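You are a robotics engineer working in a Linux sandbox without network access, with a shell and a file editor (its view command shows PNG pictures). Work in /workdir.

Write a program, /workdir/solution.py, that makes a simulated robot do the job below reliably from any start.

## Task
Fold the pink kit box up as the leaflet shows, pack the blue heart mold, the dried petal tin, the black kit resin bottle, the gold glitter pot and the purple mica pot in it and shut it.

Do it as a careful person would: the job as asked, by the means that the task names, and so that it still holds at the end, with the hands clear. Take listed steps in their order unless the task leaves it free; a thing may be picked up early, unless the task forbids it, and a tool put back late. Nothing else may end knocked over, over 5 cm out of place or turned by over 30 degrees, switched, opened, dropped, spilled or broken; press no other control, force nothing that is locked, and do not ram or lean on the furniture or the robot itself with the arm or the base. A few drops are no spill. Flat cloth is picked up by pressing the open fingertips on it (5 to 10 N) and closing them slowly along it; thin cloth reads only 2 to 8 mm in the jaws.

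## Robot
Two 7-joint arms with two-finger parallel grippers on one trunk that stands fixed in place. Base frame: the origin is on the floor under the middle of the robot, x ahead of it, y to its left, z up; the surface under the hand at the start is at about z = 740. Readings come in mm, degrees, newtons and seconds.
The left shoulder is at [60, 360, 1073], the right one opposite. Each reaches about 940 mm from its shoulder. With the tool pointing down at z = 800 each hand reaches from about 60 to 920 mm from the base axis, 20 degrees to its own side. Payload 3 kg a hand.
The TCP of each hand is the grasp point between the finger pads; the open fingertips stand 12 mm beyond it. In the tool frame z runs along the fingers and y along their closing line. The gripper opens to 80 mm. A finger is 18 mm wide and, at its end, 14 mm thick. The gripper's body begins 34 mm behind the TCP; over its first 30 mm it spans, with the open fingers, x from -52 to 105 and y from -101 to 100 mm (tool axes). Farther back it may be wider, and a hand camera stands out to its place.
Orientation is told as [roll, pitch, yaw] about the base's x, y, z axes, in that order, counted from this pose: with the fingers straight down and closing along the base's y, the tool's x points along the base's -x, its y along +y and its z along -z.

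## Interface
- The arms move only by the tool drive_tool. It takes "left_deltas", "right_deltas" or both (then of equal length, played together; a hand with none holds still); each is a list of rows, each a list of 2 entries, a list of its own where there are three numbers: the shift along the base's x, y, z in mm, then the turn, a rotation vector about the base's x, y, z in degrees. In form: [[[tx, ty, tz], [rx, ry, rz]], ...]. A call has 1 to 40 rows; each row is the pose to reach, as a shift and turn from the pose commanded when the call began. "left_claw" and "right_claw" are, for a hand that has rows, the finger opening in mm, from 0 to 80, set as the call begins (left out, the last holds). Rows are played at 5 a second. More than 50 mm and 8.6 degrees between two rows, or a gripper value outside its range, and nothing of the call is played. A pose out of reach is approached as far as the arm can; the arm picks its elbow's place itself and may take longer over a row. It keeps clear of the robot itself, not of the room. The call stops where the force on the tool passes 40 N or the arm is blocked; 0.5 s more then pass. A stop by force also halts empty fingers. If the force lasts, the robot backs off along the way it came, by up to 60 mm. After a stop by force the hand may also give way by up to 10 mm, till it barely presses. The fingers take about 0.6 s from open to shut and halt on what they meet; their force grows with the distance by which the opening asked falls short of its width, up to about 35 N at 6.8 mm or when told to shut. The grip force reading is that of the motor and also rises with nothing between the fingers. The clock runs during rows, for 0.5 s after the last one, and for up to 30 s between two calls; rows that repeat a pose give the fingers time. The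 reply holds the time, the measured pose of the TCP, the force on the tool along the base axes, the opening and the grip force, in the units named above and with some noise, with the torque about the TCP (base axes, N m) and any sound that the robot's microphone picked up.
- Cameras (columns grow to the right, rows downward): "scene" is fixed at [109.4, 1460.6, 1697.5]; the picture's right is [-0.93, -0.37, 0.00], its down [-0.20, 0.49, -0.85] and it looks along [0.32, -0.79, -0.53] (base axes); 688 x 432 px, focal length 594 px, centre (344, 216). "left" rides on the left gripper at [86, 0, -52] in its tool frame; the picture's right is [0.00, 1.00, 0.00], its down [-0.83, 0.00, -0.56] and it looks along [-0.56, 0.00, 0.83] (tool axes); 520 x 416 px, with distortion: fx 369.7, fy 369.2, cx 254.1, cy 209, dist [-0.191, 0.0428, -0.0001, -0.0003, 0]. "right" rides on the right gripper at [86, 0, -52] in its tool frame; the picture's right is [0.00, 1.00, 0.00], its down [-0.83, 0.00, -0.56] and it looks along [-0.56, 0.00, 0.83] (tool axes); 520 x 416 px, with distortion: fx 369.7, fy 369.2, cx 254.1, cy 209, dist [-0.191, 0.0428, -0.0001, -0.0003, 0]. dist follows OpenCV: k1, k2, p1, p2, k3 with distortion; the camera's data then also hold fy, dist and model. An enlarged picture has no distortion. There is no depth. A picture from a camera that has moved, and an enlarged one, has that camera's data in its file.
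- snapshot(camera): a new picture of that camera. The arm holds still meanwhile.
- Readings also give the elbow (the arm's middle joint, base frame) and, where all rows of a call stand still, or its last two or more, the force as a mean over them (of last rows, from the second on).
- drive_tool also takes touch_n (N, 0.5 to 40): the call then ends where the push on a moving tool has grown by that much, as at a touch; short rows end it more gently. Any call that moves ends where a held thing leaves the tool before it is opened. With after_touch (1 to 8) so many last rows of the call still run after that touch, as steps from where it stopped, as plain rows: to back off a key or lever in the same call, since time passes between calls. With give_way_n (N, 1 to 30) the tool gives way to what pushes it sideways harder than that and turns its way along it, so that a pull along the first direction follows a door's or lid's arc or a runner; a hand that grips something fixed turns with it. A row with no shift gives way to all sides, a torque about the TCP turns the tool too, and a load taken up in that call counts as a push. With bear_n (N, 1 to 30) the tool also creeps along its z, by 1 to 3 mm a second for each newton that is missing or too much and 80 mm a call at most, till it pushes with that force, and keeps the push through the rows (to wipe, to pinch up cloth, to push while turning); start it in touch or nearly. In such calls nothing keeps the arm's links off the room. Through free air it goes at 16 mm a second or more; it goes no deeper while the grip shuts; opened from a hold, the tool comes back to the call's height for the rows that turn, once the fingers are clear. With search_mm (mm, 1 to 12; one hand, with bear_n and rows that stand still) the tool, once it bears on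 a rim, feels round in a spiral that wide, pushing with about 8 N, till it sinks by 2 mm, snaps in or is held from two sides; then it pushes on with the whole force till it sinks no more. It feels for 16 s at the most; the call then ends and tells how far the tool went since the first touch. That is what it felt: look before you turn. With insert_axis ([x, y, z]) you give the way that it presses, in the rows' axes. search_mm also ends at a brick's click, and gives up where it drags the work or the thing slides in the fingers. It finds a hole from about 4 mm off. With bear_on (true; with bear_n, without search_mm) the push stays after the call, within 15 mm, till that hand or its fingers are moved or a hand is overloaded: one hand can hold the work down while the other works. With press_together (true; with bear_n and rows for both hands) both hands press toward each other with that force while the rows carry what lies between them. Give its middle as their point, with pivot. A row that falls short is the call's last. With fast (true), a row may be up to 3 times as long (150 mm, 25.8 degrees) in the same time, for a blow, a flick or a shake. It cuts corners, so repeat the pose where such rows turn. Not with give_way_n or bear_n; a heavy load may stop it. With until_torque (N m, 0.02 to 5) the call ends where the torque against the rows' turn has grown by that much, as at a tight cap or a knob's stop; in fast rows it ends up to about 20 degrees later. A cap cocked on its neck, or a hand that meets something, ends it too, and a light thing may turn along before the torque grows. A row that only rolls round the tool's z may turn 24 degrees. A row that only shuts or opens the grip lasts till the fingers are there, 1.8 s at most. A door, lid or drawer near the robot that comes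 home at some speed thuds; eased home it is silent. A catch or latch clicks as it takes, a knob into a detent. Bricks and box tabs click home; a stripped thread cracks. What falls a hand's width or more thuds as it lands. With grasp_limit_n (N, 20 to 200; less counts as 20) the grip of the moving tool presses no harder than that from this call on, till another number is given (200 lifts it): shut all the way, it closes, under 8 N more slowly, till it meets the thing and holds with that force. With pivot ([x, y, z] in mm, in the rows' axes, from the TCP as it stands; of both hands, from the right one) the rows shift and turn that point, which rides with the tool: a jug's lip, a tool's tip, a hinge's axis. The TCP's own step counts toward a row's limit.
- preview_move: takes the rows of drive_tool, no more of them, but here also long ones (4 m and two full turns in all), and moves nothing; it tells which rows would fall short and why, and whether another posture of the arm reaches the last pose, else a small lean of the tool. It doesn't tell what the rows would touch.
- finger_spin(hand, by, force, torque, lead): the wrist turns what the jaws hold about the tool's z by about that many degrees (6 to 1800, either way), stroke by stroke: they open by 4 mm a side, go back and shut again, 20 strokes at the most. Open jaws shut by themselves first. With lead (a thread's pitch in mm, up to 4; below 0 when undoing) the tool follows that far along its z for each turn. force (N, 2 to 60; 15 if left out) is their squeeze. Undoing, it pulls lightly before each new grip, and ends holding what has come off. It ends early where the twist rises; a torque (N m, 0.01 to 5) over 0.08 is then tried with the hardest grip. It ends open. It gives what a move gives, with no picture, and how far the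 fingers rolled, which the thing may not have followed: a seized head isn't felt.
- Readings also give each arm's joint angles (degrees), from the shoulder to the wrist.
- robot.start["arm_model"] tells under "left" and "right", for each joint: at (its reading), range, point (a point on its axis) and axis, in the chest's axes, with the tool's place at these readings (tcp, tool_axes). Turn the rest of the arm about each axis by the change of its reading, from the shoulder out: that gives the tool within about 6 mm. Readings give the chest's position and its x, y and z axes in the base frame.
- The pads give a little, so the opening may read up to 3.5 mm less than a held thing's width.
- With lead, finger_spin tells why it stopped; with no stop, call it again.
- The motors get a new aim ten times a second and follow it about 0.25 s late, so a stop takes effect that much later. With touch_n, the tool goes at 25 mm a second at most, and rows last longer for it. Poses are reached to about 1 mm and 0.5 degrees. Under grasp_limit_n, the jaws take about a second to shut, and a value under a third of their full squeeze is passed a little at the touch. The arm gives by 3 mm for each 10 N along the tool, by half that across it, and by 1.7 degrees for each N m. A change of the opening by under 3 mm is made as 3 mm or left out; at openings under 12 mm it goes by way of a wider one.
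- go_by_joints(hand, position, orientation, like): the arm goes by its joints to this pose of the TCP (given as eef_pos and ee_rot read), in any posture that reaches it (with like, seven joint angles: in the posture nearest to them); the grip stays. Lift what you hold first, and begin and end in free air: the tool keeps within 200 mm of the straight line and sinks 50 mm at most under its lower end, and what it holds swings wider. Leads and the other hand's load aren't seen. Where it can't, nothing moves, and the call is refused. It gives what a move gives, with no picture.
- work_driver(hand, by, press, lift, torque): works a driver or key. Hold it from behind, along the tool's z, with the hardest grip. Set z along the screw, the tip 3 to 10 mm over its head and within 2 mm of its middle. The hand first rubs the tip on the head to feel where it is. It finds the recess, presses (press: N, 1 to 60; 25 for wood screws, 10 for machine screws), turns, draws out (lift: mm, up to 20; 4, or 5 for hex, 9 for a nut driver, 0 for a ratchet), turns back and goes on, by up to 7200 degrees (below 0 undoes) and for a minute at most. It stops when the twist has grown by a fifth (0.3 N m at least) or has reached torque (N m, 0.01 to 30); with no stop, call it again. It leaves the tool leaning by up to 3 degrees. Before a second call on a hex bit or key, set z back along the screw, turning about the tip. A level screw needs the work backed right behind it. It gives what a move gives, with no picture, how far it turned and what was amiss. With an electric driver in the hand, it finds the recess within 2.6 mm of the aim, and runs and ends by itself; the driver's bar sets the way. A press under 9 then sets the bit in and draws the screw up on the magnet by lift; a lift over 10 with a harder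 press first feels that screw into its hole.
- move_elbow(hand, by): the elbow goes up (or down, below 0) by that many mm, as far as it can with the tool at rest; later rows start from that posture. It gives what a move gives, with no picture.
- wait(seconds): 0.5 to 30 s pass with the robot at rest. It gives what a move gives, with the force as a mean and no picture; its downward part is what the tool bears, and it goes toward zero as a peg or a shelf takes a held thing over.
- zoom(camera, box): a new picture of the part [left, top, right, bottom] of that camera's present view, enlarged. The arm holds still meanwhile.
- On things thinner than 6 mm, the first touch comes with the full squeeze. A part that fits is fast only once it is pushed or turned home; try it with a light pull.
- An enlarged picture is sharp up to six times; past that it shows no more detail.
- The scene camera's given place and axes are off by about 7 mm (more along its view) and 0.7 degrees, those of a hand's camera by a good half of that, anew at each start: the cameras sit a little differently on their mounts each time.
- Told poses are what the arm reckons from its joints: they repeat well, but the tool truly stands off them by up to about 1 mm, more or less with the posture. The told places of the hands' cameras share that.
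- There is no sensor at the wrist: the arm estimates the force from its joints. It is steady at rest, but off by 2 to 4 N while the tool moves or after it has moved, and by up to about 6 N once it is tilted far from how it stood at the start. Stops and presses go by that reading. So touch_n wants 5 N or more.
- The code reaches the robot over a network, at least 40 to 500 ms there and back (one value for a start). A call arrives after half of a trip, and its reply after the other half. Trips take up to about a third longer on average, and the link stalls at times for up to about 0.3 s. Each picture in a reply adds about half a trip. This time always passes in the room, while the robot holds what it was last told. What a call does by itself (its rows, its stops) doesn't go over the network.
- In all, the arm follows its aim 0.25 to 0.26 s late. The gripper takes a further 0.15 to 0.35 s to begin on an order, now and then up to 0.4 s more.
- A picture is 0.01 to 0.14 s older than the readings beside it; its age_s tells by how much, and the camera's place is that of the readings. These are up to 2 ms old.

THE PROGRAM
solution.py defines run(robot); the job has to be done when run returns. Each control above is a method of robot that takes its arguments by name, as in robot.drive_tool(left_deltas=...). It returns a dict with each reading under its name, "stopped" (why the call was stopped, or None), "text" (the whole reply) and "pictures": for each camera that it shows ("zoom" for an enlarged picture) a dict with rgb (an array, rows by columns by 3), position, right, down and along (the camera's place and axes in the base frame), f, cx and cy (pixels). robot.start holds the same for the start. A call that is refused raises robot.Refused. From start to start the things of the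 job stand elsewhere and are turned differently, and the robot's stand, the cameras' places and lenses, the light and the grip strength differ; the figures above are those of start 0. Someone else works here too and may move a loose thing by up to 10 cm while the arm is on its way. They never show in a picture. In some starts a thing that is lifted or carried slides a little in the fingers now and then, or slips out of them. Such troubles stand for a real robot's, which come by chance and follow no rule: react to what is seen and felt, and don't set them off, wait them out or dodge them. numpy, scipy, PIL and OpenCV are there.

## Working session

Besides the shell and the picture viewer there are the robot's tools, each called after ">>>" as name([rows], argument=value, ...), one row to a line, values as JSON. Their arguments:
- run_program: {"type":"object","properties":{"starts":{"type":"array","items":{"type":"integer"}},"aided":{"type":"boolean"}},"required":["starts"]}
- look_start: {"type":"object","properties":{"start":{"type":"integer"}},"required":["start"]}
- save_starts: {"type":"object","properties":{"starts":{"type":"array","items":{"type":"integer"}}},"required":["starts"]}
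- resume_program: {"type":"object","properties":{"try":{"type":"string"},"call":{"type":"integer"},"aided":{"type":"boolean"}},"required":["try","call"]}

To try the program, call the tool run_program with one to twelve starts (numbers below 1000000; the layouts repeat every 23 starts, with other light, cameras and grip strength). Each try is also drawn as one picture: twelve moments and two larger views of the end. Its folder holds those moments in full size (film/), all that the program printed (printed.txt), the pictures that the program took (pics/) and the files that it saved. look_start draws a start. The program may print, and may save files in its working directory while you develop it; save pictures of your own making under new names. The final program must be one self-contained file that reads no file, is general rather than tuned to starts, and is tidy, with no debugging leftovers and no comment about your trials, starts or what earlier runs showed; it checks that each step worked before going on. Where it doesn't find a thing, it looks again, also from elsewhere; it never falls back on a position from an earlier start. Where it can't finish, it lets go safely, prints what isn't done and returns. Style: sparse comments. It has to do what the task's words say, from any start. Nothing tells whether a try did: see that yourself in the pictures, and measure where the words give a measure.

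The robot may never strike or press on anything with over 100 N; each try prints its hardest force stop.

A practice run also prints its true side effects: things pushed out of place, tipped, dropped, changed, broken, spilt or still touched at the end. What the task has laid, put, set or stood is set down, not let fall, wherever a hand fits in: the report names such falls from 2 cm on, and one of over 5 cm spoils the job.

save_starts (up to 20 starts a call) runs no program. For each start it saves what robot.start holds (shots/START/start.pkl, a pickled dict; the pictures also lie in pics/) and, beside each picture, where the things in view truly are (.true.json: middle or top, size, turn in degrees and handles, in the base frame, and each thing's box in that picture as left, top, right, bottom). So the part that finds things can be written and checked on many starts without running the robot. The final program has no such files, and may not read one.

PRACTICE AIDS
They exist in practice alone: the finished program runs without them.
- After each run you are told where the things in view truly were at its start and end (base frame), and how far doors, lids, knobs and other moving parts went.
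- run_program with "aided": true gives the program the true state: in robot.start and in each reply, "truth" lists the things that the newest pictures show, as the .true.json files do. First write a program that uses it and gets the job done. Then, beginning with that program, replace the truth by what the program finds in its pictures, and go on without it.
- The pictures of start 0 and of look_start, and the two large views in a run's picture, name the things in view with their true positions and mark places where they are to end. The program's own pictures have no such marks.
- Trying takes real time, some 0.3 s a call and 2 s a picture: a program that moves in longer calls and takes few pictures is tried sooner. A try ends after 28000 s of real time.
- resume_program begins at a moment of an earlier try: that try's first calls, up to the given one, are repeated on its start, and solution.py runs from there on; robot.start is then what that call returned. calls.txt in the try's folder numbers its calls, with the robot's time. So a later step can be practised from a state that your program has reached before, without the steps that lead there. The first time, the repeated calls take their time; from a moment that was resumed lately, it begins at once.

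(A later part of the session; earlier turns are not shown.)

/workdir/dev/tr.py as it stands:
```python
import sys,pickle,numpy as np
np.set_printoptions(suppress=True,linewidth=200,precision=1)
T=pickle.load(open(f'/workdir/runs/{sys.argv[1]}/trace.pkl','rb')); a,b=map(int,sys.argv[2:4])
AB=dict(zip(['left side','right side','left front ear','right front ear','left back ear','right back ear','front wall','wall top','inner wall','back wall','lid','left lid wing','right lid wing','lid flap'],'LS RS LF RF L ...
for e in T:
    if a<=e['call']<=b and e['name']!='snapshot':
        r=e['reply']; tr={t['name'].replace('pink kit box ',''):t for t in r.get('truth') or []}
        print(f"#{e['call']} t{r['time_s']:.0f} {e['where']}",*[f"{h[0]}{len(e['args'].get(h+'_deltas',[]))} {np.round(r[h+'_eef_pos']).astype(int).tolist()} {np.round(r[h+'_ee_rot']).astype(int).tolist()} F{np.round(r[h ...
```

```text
truly, parts that move: pink kit box left side turns from 90 (shut) to 0 (open) degrees: 0 at the start, 0 to 159.5 on the way, 89.3 at the end; pink kit box front wall turns from 90 (shut) to 0 (open) degrees: -0 at the start, -0 to 90.4 on the way, 89.5 at the end; pink kit box back wall turns from 90 (shut) to 0 (open) degrees: -0 at the start, -0.4 to 90.5 on the way, 87.6 at the end; pink kit box left front ear turns from 90 (shut) to 0 (open) degrees: -0 at the start, -73.2 to 157.9 on the way, 89.6 at the end; pink kit box wall top turns from 90 (shut) to 0 (open) degrees: -0 at the start, -0 to 129.1 on the way, 84.1 at the end; pink kit box left back ear turns from 90 (shut) to 0 (open) degrees: 0 at the start, -73.1 to 156.5 on the way, 89.7 at the end; pink kit box right side turns from 90 (shut) to 0 (open) degrees: 0 at the start, 0 to 159.6 on the way, 89.7 at the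 end; pink kit box inner wall turns from 90 (shut) to 0 (open) degrees: -0 at the start, -0 to 101.7 on the way, 95.1 at the end

start 14: the program ran to its end; ended at 659 s after 270 calls; force stops 0; side effects: none; picture: runs/052_start14/film.png
truly, at the start (base frame, mm): pink kit box middle [649.0, 187.0, 741.0], turned 24.0 degrees; blue heart mold middle [779.0, -207.0, 757.0], turned -107.0 degrees; pink kit box inside top [648.0, 189.0, 743.0], turned 24.0 degrees; dried petal tin middle [652.0, -180.0, 757.0], turned -99.0 degrees; black kit resin bottle middle [792.0, -123.0, 758.0], turned -98.0 degrees; gold glitter pot middle [704.0, -104.0, 759.0], turned -92.0 degrees; purple mica pot middle [620.0, -92.0, 759.0], turned -110.0 degrees; pink kit box left back ear middle [495.0, 241.0, 741.0], turned to 0.0 degrees (shut 90.0, open 0.0); pink kit box left side middle [541.0, 138.0, 741.0], turned to 0.0 degrees (shut 90.0, open 0.0); kit goods board middle [700.0, -146.0, 744.0], turned -102.0 degrees; pink kit box back wall middle [602.0, 290.0, 741.0], turned to -0.0 degrees (shut 90.0, open 0.0); pink kit box left lid wing middle [458.0, 347.0, 741.0], turned to 0.0 degrees (shut 90.0, open 0.0); pink kit box left front ear middle [588.0, 36.0, 741.0], turned to -0.0 degrees (shut 90.0, open 0.0); pink kit box lid middle [557.0, 389.0, 741.0], turned to -0.0 degrees (shut 90.0, open 0.0); pink kit box front wall middle [696.0, 84.0, 741.0], turned to -0.0 degrees (shut 90.0, open 0.0); pink kit box wall top middle [708.0, 57.0, 741.0], turned to -0.0 degrees (shut 90.0, open 0.0)
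truly, at the end (base frame, mm): pink kit box middle [604.0, 85.0, 741.0], turned -8.0 degrees; pink kit box wall top middle [592.0, 2.0, 795.0], turned to 83.9 degrees (shut 90.0, open 0.0); pink kit box front wall middle [592.0, -1.0, 768.0], turned to 89.5 degrees (shut 90.0, open 0.0); pink kit box lid flap middle [594.0, 10.0, 771.0], turned to 87.0 degrees (shut 90.0, open 0.0); pink kit box inner wall middle [593.0, 6.0, 769.0], turned to 95.3 degrees (shut 90.0, open 0.0); pink kit box back wall middle [616.0, 172.0, 768.0], turned to 87.7 degrees (shut 90.0, open 0.0); pink kit box left lid wing middle [520.0, 100.0, 773.0], turned to 94.8 degrees (shut 90.0, open 0.0); pink kit box left side middle [513.0, 97.0, 768.0], turned to 89.3 degrees (shut 90.0, open 0.0); pink kit box lid middle [605.0, 92.0, 794.0], turned to 92.7 degrees (shut 90.0, open 0.0); kit goods board middle [700.0, -146.0, 744.0], turned -102.0 degrees; pink kit box right side middle [695.0, 72.0, 768.0], turned to 89.5 degrees (shut 90.0, open 0.0); kit box leaflet middle [998.0, 212.0, 873.0], turned -83.0 degrees
truly, parts that move: pink kit box left back ear turns from 90 (shut) to 0 (open) degrees: 0 at the start, -71.9 to 156.6 on the way, 89.6 at the end; pink kit box left side turns from 90 (shut) to 0 (open) degrees: 0 at the start, 0 to 159.1 on the way, 89.3 at the end; pink kit box back wall turns from 90 (shut) to 0 (open) degrees: -0 at the start, -0.5 to 90.5 on the way, 87.7 at the end; pink kit box left lid wing turns from 90 (shut) to 0 (open) degrees: 0 at the start, 0 to 172 on the way, 94.8 at the end; pink kit box left front ear turns from 90 (shut) to 0 (open) degrees: -0 at the start, -71.9 to 157 on the way, 89.6 at the end; pink kit box lid turns from 90 (shut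) to 0 (open) degrees: -0 at the start, -0.2 to 92.7 on the way, 92.7 at the end; pink kit box front wall turns from 90 (shut) to 0 (open) degrees: -0 at the start, -0 to 90.5 on the way, 89.5 at the end; pink kit box wall top turns from 90 (shut) to 0 (open) degrees: -0 at the start, -0 to 134.5 on the way, 83.9 at the end

start 16: the program ran to its end; ended at 837 s after 331 calls; force stops 3, the hardest at 46 N; side effects: none; picture: runs/052_start16/film.png
truly, at the start (base frame, mm): pink kit box middle [609.0, 185.0, 741.0], turned 7.0 degrees; blue heart mold middle [736.0, -196.0, 757.0], turned -101.0 degrees; pink kit box inside top [609.0, 187.0, 743.0], turned 7.0 degrees; dried petal tin middle [607.0, -182.0, 757.0], turned -93.0 degrees; black kit resin bottle middle [740.0, -111.0, 758.0], turned -92.0 degrees; gold glitter pot middle [651.0, -101.0, 759.0], turned -86.0 degrees; purple mica pot middle [566.0, -98.0, 759.0], turned -104.0 degrees; pink kit box left side middle [491.0, 172.0, 741.0], turned to -0.0 degrees (shut 90.0, open 0.0); pink kit box left back ear middle [479.0, 283.0, 741.0], turned to 0.0 degrees (shut 90.0, open 0.0); pink kit box back wall middle [596.0, 298.0, 741.0], turned to -0.0 degrees (shut 90.0, open 0.0); kit goods board middle [651.0, -144.0, 744.0], turned -96.0 degrees; pink kit box left front ear middle [505.0, 60.0, 741.0], turned to -0.0 degrees (shut 90.0, open 0.0); pink kit box front wall middle [622.0, 73.0, 741.0], turned to -0.0 degrees (shut 90.0, open 0.0); pink kit box wall top middle [625.0, 43.0, 741.0], turned to -0.0 degrees (shut 90.0, open 0.0); pink kit box right side middle [726.0, 199.0, 741.0], turned to 0.0 degrees (shut 90.0, open 0.0); pink kit box left lid wing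 middle [476.0, 396.0, 741.0], turned to 0.0 degrees (shut 90.0, open 0.0)
truly, at the end (base frame, mm): pink kit box middle [596.0, 8.0, 741.0], turned -8.0 degrees; blue heart mold middle [565.0, -34.0, 752.0], turned 3.0 degrees; pink kit box inside top [596.0, 10.0, 743.0], turned -8.0 degrees; dried petal tin middle [630.0, -27.0, 752.0], turned -7.0 degrees; black kit resin bottle middle [530.0, 24.0, 753.0], turned 15.0 degrees; gold glitter pot middle [637.0, 27.0, 754.0], turned -7.0 degrees; purple mica pot middle [602.0, 56.0, 754.0], turned -111.0 degrees; pink kit box lid flap middle [613.0, 129.0, 920.0], turned to 85.2 degrees (shut 90.0, open 0.0); pink kit box wall top middle [584.0, -74.0, 795.0], turned to 89.3 degrees (shut 90.0, open 0.0); pink kit box lid middle [616.0, 148.0, 836.0], turned to 74.5 degrees (shut 90.0, open 0.0); pink kit box left front ear middle [522.0, -65.0, 768.0], turned to 89.6 degrees (shut 90.0, open 0.0); pink kit box left lid wing middle [529.0, 140.0, 840.0], turned to 94.9 degrees (shut 90.0, open 0.0); pink kit box front wall middle [584.0, -78.0, 768.0], turned to 89.5 degrees (shut 90.0, open 0.0); pink kit box left side middle [505.0, 21.0, 768.0], turned to 89.2 degrees (shut 90.0, open 0.0); pink kit box right lid wing middle [697.0, 116.0, 840.0], turned to 96.4 degrees (shut 90.0, open 0.0); pink kit box left back ear middle [546.0, 98.0, 768.0], turned to 93.3 degrees (shut 90.0, open 0.0)
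truly, parts that move: pink kit box left side turns from 90 (shut) to 0 (open) degrees: -0 at the start, -0 to 160.2 on the way, 89.2 at the end; pink kit box left back ear turns from 90 (shut) to 0 (open) degrees: 0 at the start, -75.3 to 156.5 on the way, 93.3 at the end; pink kit box back wall turns from 90 (shut) to 0 (open) degrees: -0 at the start, -0.8 to 61.2 on the way, -0 at the end; pink kit box left front ear turns from 90 (shut) to 0 (open) degrees: -0 at the start, -75.4 to 157 on the way, 89.6 at the end; pink kit box front wall turns from 90 (shut) to 0 (open) degrees: -0 at the start, -0 to 90.5 on the way, 89.5 at the end; pink kit box wall top turns from 90 (shut) to 0 (open) degrees: -0 at the start, -0 to 131.2 on the way, 89.3 at the end; pink kit box right side turns from 90 (shut) to 0 (open) degrees: 0 at the start, 0 to 159.6 on the way, 89.2 at the end; pink kit box left lid wing turns from 90 (shut) to 0 (open) degrees: 0 at the start, 0 to 172 on the way, 94.9 at the end
Stopped while shutting the lid: stopped in row 13 (right hand): the force on the tool passed its limit at 40 N (the readings are from after the stop); the commanded pose is now the measured one
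Stopped while shutting the lid: stopped in row 3 (left hand): the force on the tool passed its limit at 46 N (the readings are from after the stop); the commanded pose is now the measured one
Stopped while shutting the lid: stopped in row 3 (left hand): the force on the tool passed its limit at 46 N (the readings are from after the stop); the commanded pose is now the measured one
Not done: shutting the lid, and all that follows it

start 38: the program ran to its end; ended at 645 s after 269 calls; force stops 0; side effects: none; picture: runs/052_start38/film.png
truly, at the start (base frame, mm): pink kit box middle [708.0, 176.0, 741.0], turned 5.0 degrees; blue heart mold middle [757.0, -206.0, 757.0], turned -105.0 degrees; pink kit box inside top [708.0, 178.0, 743.0], turned 5.0 degrees; dried petal tin middle [628.0, -184.0, 757.0], turned -97.0 degrees; black kit resin bottle middle [766.0, -121.0, 758.0], turned -96.0 degrees; gold glitter pot middle [677.0, -106.0, 759.0], turned -90.0 degrees; purple mica pot middle [592.0, -98.0, 759.0], turned -108.0 degrees; kit goods board middle [675.0, -148.0, 744.0], turned -100.0 degrees; pink kit box left back ear middle [580.0, 277.0, 741.0], turned to 0.0 degrees (shut 90.0, open 0.0); pink kit box left side middle [590.0, 165.0, 741.0], turned to 0.0 degrees (shut 90.0, open 0.0); pink kit box left lid wing middle [579.0, 389.0, 741.0], turned to 0.0 degrees (shut 90.0, open 0.0); pink kit box left front ear middle [601.0, 53.0, 741.0], turned to -0.0 degrees (shut 90.0, open 0.0); pink kit box inner wall middle [724.0, 4.0, 741.0], turned to -0.0 degrees (shut 90.0, open 0.0); pink kit box back wall middle [697.0, 289.0, 741.0], turned to -0.0 degrees (shut 90.0, open 0.0); pink kit box wall top middle [721.0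, 33.0, 741.0], turned to -0.0 degrees (shut 90.0, open 0.0); pink kit box lid middle [687.0, 396.0, 741.0], turned to 0.0 degrees (shut 90.0, open 0.0)
truly, at the end (base frame, mm): pink kit box middle [608.0, 82.0, 741.0], turned -8.0 degrees; pink kit box wall top middle [596.0, 0.0, 795.0], turned to 86.1 degrees (shut 90.0, open 0.0); pink kit box front wall middle [595.0, -4.0, 768.0], turned to 89.5 degrees (shut 90.0, open 0.0); pink kit box lid flap middle [597.0, 8.0, 771.0], turned to 86.9 degrees (shut 90.0, open 0.0); pink kit box inner wall middle [596.0, 3.0, 769.0], turned to 93.1 degrees (shut 90.0, open 0.0); pink kit box back wall middle [621.0, 169.0, 768.0], turned to 87.7 degrees (shut 90.0, open 0.0); pink kit box left lid wing middle [524.0, 99.0, 773.0], turned to 94.1 degrees (shut 90.0, open 0.0); pink kit box lid middle [609.0, 89.0, 794.0], turned to 92.8 degrees (shut 90.0, open 0.0); pink kit box left side middle [517.0, 96.0, 768.0], turned to 89.4 degrees (shut 90.0, open 0.0); kit goods board middle [675.0, -148.0, 744.0], turned -100.0 degrees; pink kit box right side middle [699.0, 69.0, 768.0], turned to 89.4 degrees (shut 90.0, open 0.0)
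truly, parts that move: pink kit box left back ear turns from 90 (shut) to 0 (open) degrees: 0 at the start, -75.4 to 158.4 on the way, 89.6 at the end; pink kit box left side turns from 90 (shut) to 0 (open) degrees: 0 at the start, 0 to 160.3 on the way, 89.4 at the end; pink kit box left lid wing turns from 90 (shut) to 0 (open) degrees: 0 at the start, 0 to 172 on the way, 94.1 at the end; pink kit box left front ear turns from 90 (shut) to 0 (open) degrees: -0 at the start, -75.5 to 156.4 on the way, 89.6 at the end; pink kit box inner wall turns from 90 (shut) to 0 (open) degrees: -0 at the start, -1.3 to 105.6 on the way, 93.1 at the end; pink kit box back wall turns from 90 (shut) to 0 (open) degrees: -0 at the start, -0.4 to 90.5 on the way, 87.7 at the end; pink kit box wall top turns from 90 (shut) to 0 (open) degrees: -0 at the start, -0 to 134.2 on the way, 86.1 at the end; pink kit box lid turns from 90 (shut) to 0 (open) degrees: 0 at the start, -0.1 to 92.8 on the way, 92.8 at the end

start 42: the program ran to its end; ended at 746 s after 325 calls; force stops 4, the hardest at 53 N; side effects: none; picture: runs/052_start42/film.png
truly, at the start (base frame, mm): pink kit box middle [628.0, 176.0, 741.0], turned 35.0 degrees; blue heart mold middle [774.0, -175.0, 757.0], turned -82.0 degrees; pink kit box inside top [628.0, 178.0, 743.0], turned 35.0 degrees; dried petal tin middle [647.0, -203.0, 757.0], turned -74.0 degrees; black kit resin bottle middle [750.0, -93.0, 758.0], turned -73.0 degrees; gold glitter pot middle [662.0, -113.0, 759.0], turned -67.0 degrees; purple mica pot middle [581.0, -137.0, 759.0], turned -85.0 degrees; pink kit box back wall middle [564.0, 270.0, 741.0], turned to -0.0 degrees (shut 90.0, open 0.0); pink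 kit box right side middle [726.0, 244.0, 741.0], turned to -0.0 degrees (shut 90.0, open 0.0); pink kit box right back ear middle [662.0, 336.0, 741.0], turned to 0.0 degrees (shut 90.0, open 0.0); pink kit box left side middle [531.0, 109.0, 741.0], turned to 0.0 degrees (shut 90.0, open 0.0); pink kit box front wall middle [693.0, 83.0, 741.0], turned to -0.0 degrees (shut 90.0, open 0.0); pink kit box left back ear middle [467.0, 202.0, 741.0], turned to 0.0 degrees (shut 90.0, open 0.0); pink kit box wall top middle [710.0, 59.0, 741.0], turned to -0.0 degrees (shut 90.0, open 0.0); pink kit box right front ear middle [790.0, 151.0, 741.0], turned to -0.0 degrees (shut 90.0, open 0.0); kit goods board middle [676.0, -153.0, 744.0], turned -77.0 degrees
truly, at the end (base frame, mm): pink kit box middle [600.0, 37.0, 741.0], turned -8.0 degrees; blue heart mold middle [568.0, -6.0, 752.0], turned 2.0 degrees; pink kit box inside top [601.0, 39.0, 743.0], turned -8.0 degrees; dried petal tin middle [633.0, -1.0, 752.0], turned -9.0 degrees; black kit resin bottle middle [533.0, 52.0, 753.0], turned 14.0 degrees; gold glitter pot middle [643.0, 54.0, 754.0], turned 20.0 degrees; purple mica pot middle [605.0, 86.0, 754.0], turned -97.0 degrees; pink kit box lid flap middle [618.0, 159.0, 920.0], turned to 84.5 degrees (shut 90.0, open 0.0); pink kit box lid middle [621.0, 177.0, 835.0], turned to 74.3 degrees (shut 90.0, open 0.0); pink kit box wall top middle [588.0, -46.0, 795.0], turned to 85.5 degrees (shut 90.0, open 0.0); pink kit box left lid wing middle [534.0, 169.0, 840.0], turned to 94.3 degrees (shut 90.0, open 0.0); pink kit box front wall middle [588.0, -49.0, 768.0], turned to 89.5 degrees (shut 90.0, open 0.0); pink kit box inner wall middle [589.0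, -42.0, 769.0], turned to 93.7 degrees (shut 90.0, open 0.0); pink kit box right lid wing middle [702.0, 144.0, 840.0], turned to 95.0 degrees (shut 90.0, open 0.0); pink kit box left side middle [509.0, 50.0, 768.0], turned to 88.9 degrees (shut 90.0, open 0.0); pink kit box left back ear middle [550.0, 126.0, 769.0], turned to 93.9 degrees (shut 90.0, open 0.0)
truly, parts that move: pink kit box back wall turns from 90 (shut) to 0 (open) degrees: -0 at the start, -0.5 to 65.4 on the way, 30 at the end; pink kit box right side turns from 90 (shut) to 0 (open) degrees: -0 at the start, -0 to 158.6 on the way, 88.9 at the end; pink kit box right back ear turns from 90 (shut) to 0 (open) degrees: 0 at the start, -70.1 to 172 on the way, 104.2 at the end; pink kit box left side turns from 90 (shut) to 0 (open) degrees: 0 at the start, 0 to 158.6 on the way, 88.9 at the end; pink kit box front wall turns from 90 (shut) to 0 (open) degrees: -0 at the start, -0 to 90.5 on the way, 89.5 at the end; pink kit box left back ear turns from 90 (shut) to 0 (open) degrees: 0 at the start, -70.1 to 157.3 on the way, 93.9 at the end; pink kit box wall top turns from 90 (shut) to 0 (open) degrees: -0 at the start, -0 to 133.7 on the way, 85.5 at the end; pink kit box right front ear turns from 90 (shut) to 0 (open) degrees: -0 at the start, -70.2 to 156.2 on the way, 89.6 at the end
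Stopped while raising a side wall: stopped in row 5 (left hand): the force on the tool passed its limit at 40 N (the readings are from after the stop); the commanded pose is now the measured one
Stopped while shutting the lid: stopped in row 8 (left hand): the force on the tool passed its limit at 53 N (the readings are from after the stop); the commanded pose is now the measured one
Stopped while shutting the lid: stopped in row 5 (left hand): the force on the tool passed its limit at 43 N (the readings are from after the stop); the commanded pose is now the measured one
Stopped while shutting the lid: stopped in row 6 (left hand): the force on the tool passed its limit at 42 N (the readings are from after the stop); the commanded pose is now the measured one
Not done: shutting the lid, and all that follows it
```

```bash
cd /workdir; for s in 16 25 32 42 30 11 14 38; do echo "== $s"; grep -A12 -e 'flap FL' runs/052_start$s/out.txt | grep -e ' wall ' -e flap| cut -c1-150; sed -n '/ pot /,$p' runs/052_start$s/out.txt | grep -v '^Stopped' | cut -c1-150; done; echo == 26; cut -c1-170 runs/052_start26/out.txt;  echo == 24; cut -c1-170 runs/052_start24/out.txt | head -8
```

```text
== 16
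#188 t495 flap FL=54 box 608,86,-7.8 err 1.2,-0.2,0.2 q0.91 j3 -2 10 cpu1
#198 t524 wall BW=14 LID=22 FL=45 box 607,88,-7.7 err 0.3,1.1,0.3 q0.93 j3 -16 1 cpu4
#269 t680 pot box 607,88,-7.7 err 0.1,1.0,0.3 q0.93 j3 -13 10 cpu0
#286 gap 90 {'LID': 79.3, 'FL': 56.0}
#289 t726 lid LB=117(true 93) RB=120 BW=75 LID=32(true 79) FL=79(true 56) box 600,63,-7.3 err 3.6,23.1,-0.3 q0.74 j3 -21 55 cpu5
   #291 !! reach:181<shut:1043 stopped in row 13 (right hand): the force on the tool passed its limit at 40 N (the readings are from after the stop); 
#297 gap 90 {'LID': 77.5, 'FL': 56.0}
#300 t756 lid LB=93 RB=102 WT=83(true 89) IW=96(true 90) BW=26 LID=79 FL=110(true 56) box 591,43,-9.2 err 0.3,0.2,-0.2 q0.89 j3 -21 3 cpu5
   #308 !! shut:1052<shut_up:1140 stopped in row 3 (left hand): the force on the tool passed its limit at 46 N (the readings are from after the stop);
#312 gap 90 {'LID': 74.6, 'FL': 81.7}
#315 t794 lid WT=83(true 89) IW=96(true 90) BW=14 FL=57(true 82) box 593,25,-8.4 err 0.2,0.4,0.6 q0.90 j3 -22 43 cpu4
   #323 !! shut:1052<shut_up:1140 stopped in row 3 (left hand): the force on the tool passed its limit at 46 N (the readings are from after the stop);
#328 gap 90 {'LID': 74.5, 'FL': 85.2}
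#331 t836 lid WT=83(true 89) IW=96(true 90) FL=85 box 596,9,-7.9 err 0.2,0.7,0.1 q0.90 j3 -24 4 cpu3
Not done: shutting the lid, and all that follows it
== 25
#176 t431 flap FL=54 box 607,84,-7.8 err 1.0,-1.1,0.2 q0.91 j3 12 10 cpu1
#186 t458 wall BW=18 LID=17 FL=46 box 606,85,-7.9 err 0.6,-0.3,0.1 q0.93 j3 -1 1 cpu4
#257 t603 pot box 606,85,-7.9 err 0.5,-0.3,0.1 q0.92 j3 0 9 cpu0
   #265 !! shut:1052<shut_up:1140 stopped in row 6 (left hand): the force on the tool passed its limit at 47 N (the readings are from after the stop);
#269 gap 90 {'LID': 27.1, 'FL': 56.7}
#272 t635 lid BW=28 LID=31 LW=92 FL=52 box 600,27,-5.9 err 0.3,-3.9,0.1 q0.91 j3 -3 51 cpu5
#290 gap 0.0 {'BW': 89.7, 'FL': 90.0}
== 32
#173 t433 flap FL=54 box 608,86,-8.4 err 1.4,1.3,-0.4 q0.92 j3 10 10 cpu1
#183 t460 wall BW=20 LID=20 FL=44 box 608,89,-8.5 err 1.0,1.8,-0.5 q0.91 j3 -4 1 cpu4
#254 t610 pot box 608,89,-8.5 err 1.1,1.9,-0.5 q0.91 j3 -3 6 cpu0
#271 gap 90 {'BW': 45.4, 'LID': 54.0, 'FL': 56.4}
#274 t655 lid LB=94 RB=104 BW=45 LID=56 FL=54 box 606,84,-8.6 err 0.7,2.9,0.4 q0.86 j3 -12 49 cpu4
#292 gap 90 {'BW': 45.9, 'LID': 55.6, 'FL': 56.4}
#295 t709 lid LW=101 box 606,76,-8.6 err 1.2,2.1,0.4 q0.85 j3 -22 6 cpu3
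#312 gap 90 {'BW': 46.6, 'LID': 58.9, 'FL': 56.3}
#315 t760 lid LID=61 FL=49(true 56) box 604,67,-8.4 err 1.0,2.7,0.6 q0.83 j3 -32 45 cpu3
#333 gap 90 {'BW': 46.9, 'LID': 60.2, 'FL': 44.0}
#336 t814 lid FL=45 box 602,57,-8.7 err 1.5,2.3,0.3 q0.83 j3 -41 3 cpu3
Not done: shutting the lid, and all that follows it
== 42
#186 t447 flap FL=55 box 607,87,-9.0 err 1.2,1.3,-0.0 q0.92 j3 8 10 cpu1
#196 t473 wall BW=16 LID=24 FL=44 box 608,90,-9.3 err 1.4,1.6,-0.3 q0.92 j3 -5 1 cpu4
#267 t613 pot box 608,90,-9.2 err 0.9,1.6,-0.2 q0.92 j3 -3 6 cpu0
#284 gap 90 {'LID': 80.0, 'FL': 56.5}
#287 t655 lid LB=91 RB=102 BW=29 LID=81 RW=91 FL=57 box 596,39,-10.0 err 0.8,0.3,0.0 q0.88 j3 -12 51 cpu5
   #291 !! shut:1048<shut_up:1140 stopped in row 8 (left hand): the force on the tool passed its limit at 53 N (the readings are from after the stop);
#296 gap 90 {'LID': 73.3, 'FL': 62.6}
#299 t687 lid BW=12 LID=74 RW=96 FL=66 box 597,42,-9.9 err 1.4,2.0,0.1 q0.92 j3 -13 6 cpu4
   #305 !! shut:1050<shut_up:1140 stopped in row 5 (left hand): the force on the tool passed its limit at 43 N (the readings are from after the stop);
#309 gap 90 {'LID': 74.0, 'FL': 81.3}
#312 t716 lid FL=82 box 599,40,-9.5 err 1.2,1.5,-0.5 q0.92 j3 -14 20 cpu3
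   #318 !! shut:1050<shut_up:1140 stopped in row 6 (left hand): the force on the tool passed its limit at 42 N (the readings are from after the stop);
#322 gap 90 {'LID': 74.3, 'FL': 84.5}
#325 t745 lid box 602,39,-8.6 err 1.4,1.6,-0.6 q0.92 j3 -15 37 cpu3
Not done: shutting the lid, and all that follows it
== 30
#187 t450 flap FL=56 box 609,86,-8.5 err 0.4,0.1,0.5 q0.92 j3 12 10 cpu1
#197 t477 wall BW=20 LID=15 FL=46 box 610,87,-8.7 err 0.4,0.7,0.3 q0.94 j3 -0 2 cpu4
#268 t626 pot box 610,87,-8.8 err 0.4,0.6,0.2 q0.93 j3 0 9 cpu0
#285 gap -0.5 {'BW': 87.7, 'FL': 87.1}
== 11
#170 t428 flap FL=54 box 608,86,-8.3 err 1.2,0.1,-0.3 q0.93 j3 10 10 cpu1
#180 t455 wall BW=20 LID=14 FL=46 box 607,88,-8.7 err -0.2,1.8,0.3 q0.92 j3 -4 1 cpu4
#260 t621 pot box 608,88,-8.7 err 0.2,1.8,0.3 q0.93 j3 -3 8 cpu0
#277 gap -0.5 {'BW': 87.6, 'FL': 87.3}
== 14
#172 t439 flap FL=54 box 607,85,-8.2 err 2.0,1.0,0.8 q0.92 j3 -1 10 cpu1
#182 t467 wall BW=20 LID=13 FL=46 box 606,87,-8.5 err 1.5,1.5,0.5 q0.92 j3 -15 1 cpu4
#253 t617 pot box 605,87,-8.5 err 1.2,1.3,0.5 q0.92 j3 -12 10 cpu0
#270 gap -1.0 {'BW': 87.7, 'FL': 87.0}
== 38
#171 t423 flap FL=55 box 609,84,-8.1 err 0.6,-0.8,-0.1 q0.91 j3 12 10 cpu1
#181 t451 wall BW=21 LID=14 FL=47 box 609,85,-8.4 err 0.2,-0.5,-0.4 q0.92 j3 -0 1 cpu4
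#252 t602 pot box 609,84,-8.4 err 0.4,-0.6,-0.4 q0.92 j3 0 10 cpu0
#269 gap -1.0 {'BW': 87.7, 'LID': 92.8, 'FL': 86.9}
== 26
#9 t16 blank [[-4.8, 0.3, 3.9, -0.4, 0.3, -0.4], [0.1, 2.1, -0.8, 0.4, 0.8, -0.2]] box 606,143,5.8 err 0.6,0.5,0.6 q0.87 j3 3 41 cpu1
#23 t61 wall LS=91 LF=-40 LB=-39 box 611,144,7.8 err 0.6,0.4,0.5 q0.93 j3 4 39 cpu5
#32 t85 box box 594,216,-7.2 err 0.2,0.7,0.8 q0.91 j3 1 33 cpu4
#46 t131 wall RS=90 RF=-38 RB=-38 box 592,218,-5.0 err 0.7,0.8,1.0 q0.95 j3 5 32 cpu5
#56 t160 in RS=85 RB=81 box 591,217,-5.1 err 0.3,0.5,0.7 q0.95 j3 10 31 cpu2
#66 t186 in LS=87 LB=82 box 592,217,-5.1 err 0.5,0.6,0.7 q0.93 j3 2 31 cpu2
#76 t214 in RF=82 box 591,218,-5.3 err 0.5,0.7,0.7 q0.93 j3 0 30 cpu2
#86 t242 in LF=84 box 594,224,-3.3 err 0.2,0.7,0.7 q0.94 j3 1 29 cpu2
#98 t278 wall WT=90(true 14) IW=-7(true 63) box 594,225,-3.2 err -0.1,0.9,0.8 q0.80 j3 3 33 cpu2
#134 t365 wall RS=90 RF=87 FW=50 WT=33 IW=76 box 598,190,-3.2 err 1.4,0.9,0.8 q0.94 j3 4 20 cpu5
#167 t446 wall box 601,152,-3.3 err 1.1,1.1,0.7 q0.94 j3 6 10 cpu6
#200 t528 wall box 605,115,-3.1 err 1.2,1.1,0.9 q0.94 j3 9 0 cpu6
#233 t610 wall RF=83 WT=29 IW=79(true 74) box 608,90,-2.3 err 0.8,0.7,0.7 q0.94 j3 12 -8 cpu5
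Not done: latching the inner wall, and all that follows it
== 24
#9 t10 blank [[-0.1, -1.1, -1.1, -0.0, 0.1, 0.1], [-0.5, -0.6, -1.8, -0.1, -0.1, -0.2]] box 667,219,-22.1 err 0.6,0.3,-0.1 q0.86 j3 4 10 cpu1
   #15 !! crease:770<raise_side:788 stopped in row 5 (right hand): the force on the tool passed its limit at 40 N (the readings are from after the stop); the commanded po
Stopped while raising a side wall: stopped in row 5 (right hand): the force on the tool passed its limit at 40 N (the readings are from after the stop); the commanded pos
#20 t29 wall LF=-38(true 0) box 667,211,-22.5 err 0.4,-0.0,0.5 q0.88 j3 6 10 cpu5
   #26 !! crease:770<raise_side:788 stopped in row 6 (right hand): the force on the tool passed its limit at 40 N (the readings are from after the stop); the commanded po
Stopped while raising a side wall: stopped in row 6 (right hand): the force on the tool passed its limit at 40 N (the readings are from after the stop); the commanded pos
#31 t53 wall LF=-36(true 0) box 668,199,-23.1 err 0.6,0.3,-0.1 q0.89 j3 9 10 cpu5
   #37 !! crease:770<raise_side:788 stopped in row 5 (right hand): the force on the tool passed its limit at 40 N (the readings are from after the stop); the commanded po
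```

```bash
cd /workdir; for s in 16 25 32 42 30 11 14 38; do echo == $s; python3 dev/tr.py 052_start$s 250 286 BW LID FL RB LB | grep 'shut:10[45][0-9]<' | sed 's/<shut_up:1140//' | grep -v -e 'reach' -e 1041 | head -6 | cut -c1-140; done; sed -n 1046,1056p solution.py
```

```text
== 16
#272 t696 shut:1046 l31 [620, 188, 904] [-48, 0, -8] F[0, 2, -1] w80 LID=72 FL=56 
#273 t698 shut:1048 l8 [626, 217, 838] [-44, 0, -7] F[0, 6, 11] w80 LID=78 BW=37 
#274 t700 shut:1049 l5 [620, 187, 828] [-42, 0, -7] F[0, 3, 1] w79 LID=86 BW=46 
#275 t702 shut:1050 l8 [620, 164, 829] [-42, 0, -7] F[0, 14, 21] w79 LID=81 BW=61 
#276 t704 shut:1051 r5 [587, -53, 854] [0, -40, 82] F[2, 1, -1] w0 LID=93 BW=42 FL=56 RB=154 
#277 t706 shut:1052 l8 [612, 138, 803] [-31, 0, -8] F[0, 1, 4] w80 LID=119 BW=30 FL=56 LB=155 
== 25
#260 t618 shut:1046 l31 [620, 186, 904] [-48, 0, -8] F[-1, 1, 2] w80 LID=49 FL=57 
#261 t621 shut:1048 l8 [624, 212, 831] [-42, 0, -8] F[0, -2, 3] w80 LID=61 BW=55 RB=87 LB=87 
#262 t622 shut:1049 l5 [622, 189, 830] [-42, 0, -7] F[0, 10, 6] w79 LID=59 BW=65 RB=108 LB=108 
#263 t624 shut:1050 l8 [623, 170, 828] [-47, 0, -7] F[5, 29, 17] w78 LID=57 BW=69 LB=124 RB=125 
#264 t626 shut:1051 r5 [586, -56, 854] [0, -40, 82] F[0, 0, -1] w0 BW=70 LID=56 RB=127 LB=128 
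#265 t628 shut:1052 l9 [616, 137, 826] [-40, 0, -8] F[-2, -1, 2] w80 BW=73 LID=55 RB=88 LB=91 FL=57 stopped in row 6 (left hand): the force 
== 32
#257 t626 shut:1046 l30 [623, 189, 904] [-48, 0, -8] F[-1, 3, 1] w80 LID=54 FL=53 
#258 t629 shut:1048 l8 [628, 217, 832] [-42, 0, -8] F[0, 3, 6] w80 LID=66 BW=50 RB=86 LB=86 
#259 t630 shut:1049 l5 [626, 193, 831] [-43, 0, -8] F[0, 11, 11] w80 LID=63 BW=62 RB=135 
#260 t633 shut:1050 l8 [619, 159, 819] [-44, 0, -8] F[-1, 6, 3] w80 LID=64 BW=80 LB=155 RB=165 
#261 t634 shut:1051 r5 [587, -52, 854] [0, -40, 82] F[1, -1, -1] w0 LID=63 BW=80 FL=53 LB=155 RB=165 
#262 t636 shut:1052 l7 [618, 147, 813] [-29, 0, -8] F[0, 3, 4] w80 BW=85 LID=74 FL=53 LB=155 RB=170 
== 42
#270 t628 shut:1046 l31 [624, 190, 904] [-48, 0, -9] F[2, 1, 1] w80 LID=72 FL=53 
#271 t630 shut:1048 l8 [631, 221, 837] [-43, 0, -9] F[5, 4, 13] w80 LID=76 BW=38 
#272 t631 shut:1049 l5 [624, 190, 828] [-42, 0, -9] F[3, 3, 3] w80 LID=84 BW=48 
#273 t634 shut:1050 l8 [623, 167, 829] [-42, 0, -9] F[-1, 15, 26] w78 LID=73 BW=65 
#274 t635 shut:1051 r5 [585, -51, 854] [0, -40, 81] F[1, 1, 0] w0 LID=91 BW=45 FL=53 RB=155 
#275 t637 shut:1052 l8 [614, 140, 803] [-31, 0, -9] F[0, 2, 7] w80 LID=119 BW=30 FL=53 LB=156 
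== 30
#271 t643 shut:1046 l31 [625, 188, 904] [-48, 0, -8] F[-1, 0, 1] w80 LID=44 FL=57 
#272 t645 shut:1048 l8 [629, 214, 832] [-42, 0, -9] F[0, -2, 2] w80 LID=50 BW=62 RB=87 LB=88 
#273 t647 shut:1049 l5 [625, 186, 828] [-42, 0, -9] F[-1, -1, 0] w80 BW=78 LID=48 RB=89 LB=89 
#274 t649 shut:1050 l8 [621, 155, 820] [-44, 0, -9] F[-1, 0, 2] w80 BW=90 LID=50 RB=90 LB=90 
#275 t650 shut:1051 r5 [587, -54, 854] [0, -40, 81] F[-2, 2, 1] w0 BW=90 LID=50 RB=90 LB=90 FL=57 
#276 t652 shut:1052 l7 [620, 145, 813] [-28, 0, -9] F[-1, 2, 3] w80 BW=90 FL=57 LID=68 RB=90 LB=90 
== 11
#263 t638 shut:1046 l31 [623, 188, 904] [-48, 0, -8] F[-2, 0, -2] w80 LID=42 FL=56 
#264 t641 shut:1048 l8 [627, 215, 831] [-42, 0, -9] F[-1, -1, 0] w80 LID=47 BW=65 RB=88 LB=88 
#265 t642 shut:1049 l5 [622, 186, 828] [-42, 0, -9] F[0, -1, 0] w80 BW=81 LID=45 RB=89 LB=89 
#266 t645 shut:1050 l8 [618, 155, 820] [-45, 0, -9] F[-2, 0, 0] w80 BW=90 LID=50 RB=90 LB=90 
#267 t646 shut:1051 r5 [586, -53, 854] [0, -40, 82] F[0, 0, -2] w0 BW=90 LID=49 RB=90 LB=90 FL=56 
#268 t648 shut:1052 l7 [617, 146, 813] [-28, 0, -8] F[-1, 0, 1] w80 BW=90 FL=56 LID=66 RB=90 LB=90 
== 14
#256 t632 shut:1046 l30 [621, 187, 904] [-48, 0, -8] F[-3, 1, -2] w80 LID=40 FL=56 
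#257 t634 shut:1048 l8 [624, 214, 832] [-42, 0, -8] F[-1, 0, 0] w80 LID=42 BW=68 RB=88 LB=88 
#258 t636 shut:1049 l5 [620, 186, 828] [-42, 0, -9] F[-2, 1, 0] w80 BW=84 LID=38 RB=89 LB=89 
#259 t638 shut:1050 l8 [616, 155, 820] [-45, 0, -8] F[0, 3, 0] w80 BW=90 LID=49 RB=90 LB=90 
#260 t640 shut:1051 r5 [584, -54, 854] [0, -40, 82] F[0, -4, 0] w0 BW=90 LID=48 RB=90 LB=90 FL=55 
#261 t642 shut:1052 l7 [614, 145, 813] [-28, 0, -8] F[0, 1, 2] w80 BW=90 FL=55 LID=66 RB=90 LB=90 
== 38
#255 t619 shut:1046 l30 [624, 185, 904] [-48, 0, -8] F[-1, 3, 0] w80 LID=45 FL=57 
#256 t621 shut:1048 l8 [628, 212, 831] [-42, 0, -8] F[-2, 2, 1] w80 LID=52 BW=62 LB=87 RB=87 
#257 t623 shut:1049 l5 [623, 182, 828] [-42, 0, -8] F[-1, 2, 1] w80 BW=78 LID=48 LB=89 RB=89 
#258 t625 shut:1050 l8 [619, 152, 819] [-45, 0, -8] F[-2, 2, 0] w80 BW=90 LID=51 LB=90 RB=90 
#259 t627 shut:1051 r5 [587, -57, 854] [0, -40, 81] F[0, 3, -2] w0 BW=90 LID=49 LB=90 RB=90 FL=57 
#260 t629 shut:1052 l7 [618, 143, 812] [-28, 0, -8] F[-2, 1, 3] w80 BW=90 FL=57 LID=67 RB=90 LB=90 
            arms.go({'left': [on_lid(back, lid, 140, 50), on_lid(45, 20, 140, 50), on_lid(60, 22, 138, 50),
                              on_lid(80, 26, 135, 48)]}, step=10, swing=4, hold=0)
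            arms.go({'left': [on_lid(78, 28, 95, 44), on_lid(78, 28, 55, 42)]}, step=10, swing=4, hold=0)
            arms.go({'left': on_lid(86, 38, 58, 42)}, step=6, swing=3, hold=0)
            arms.go({'left': [on_lid(88, 47, 62, 46), astride(37)]}, step=5, swing=3)
            arms.go({'right': [before(-130, 60), before(-135, 105)]})
            arms.go({'left': [astride(28), astride(19)]}, step=6, swing=3)
            arms.go({'right': [before(-105, 98), before(-95, 87), before(-85, 78), before(-76, 72)]}, step=5, hold=2)
            arms.go({'left': astride(11)}, step=4, swing=2)
            arms.go({'right': [before(-100, 80), before(-150, 130)]}, step=15)
        arms.go({'left': [astride(5), astride(-1)]}, step=3, swing=2, hold=2)
```

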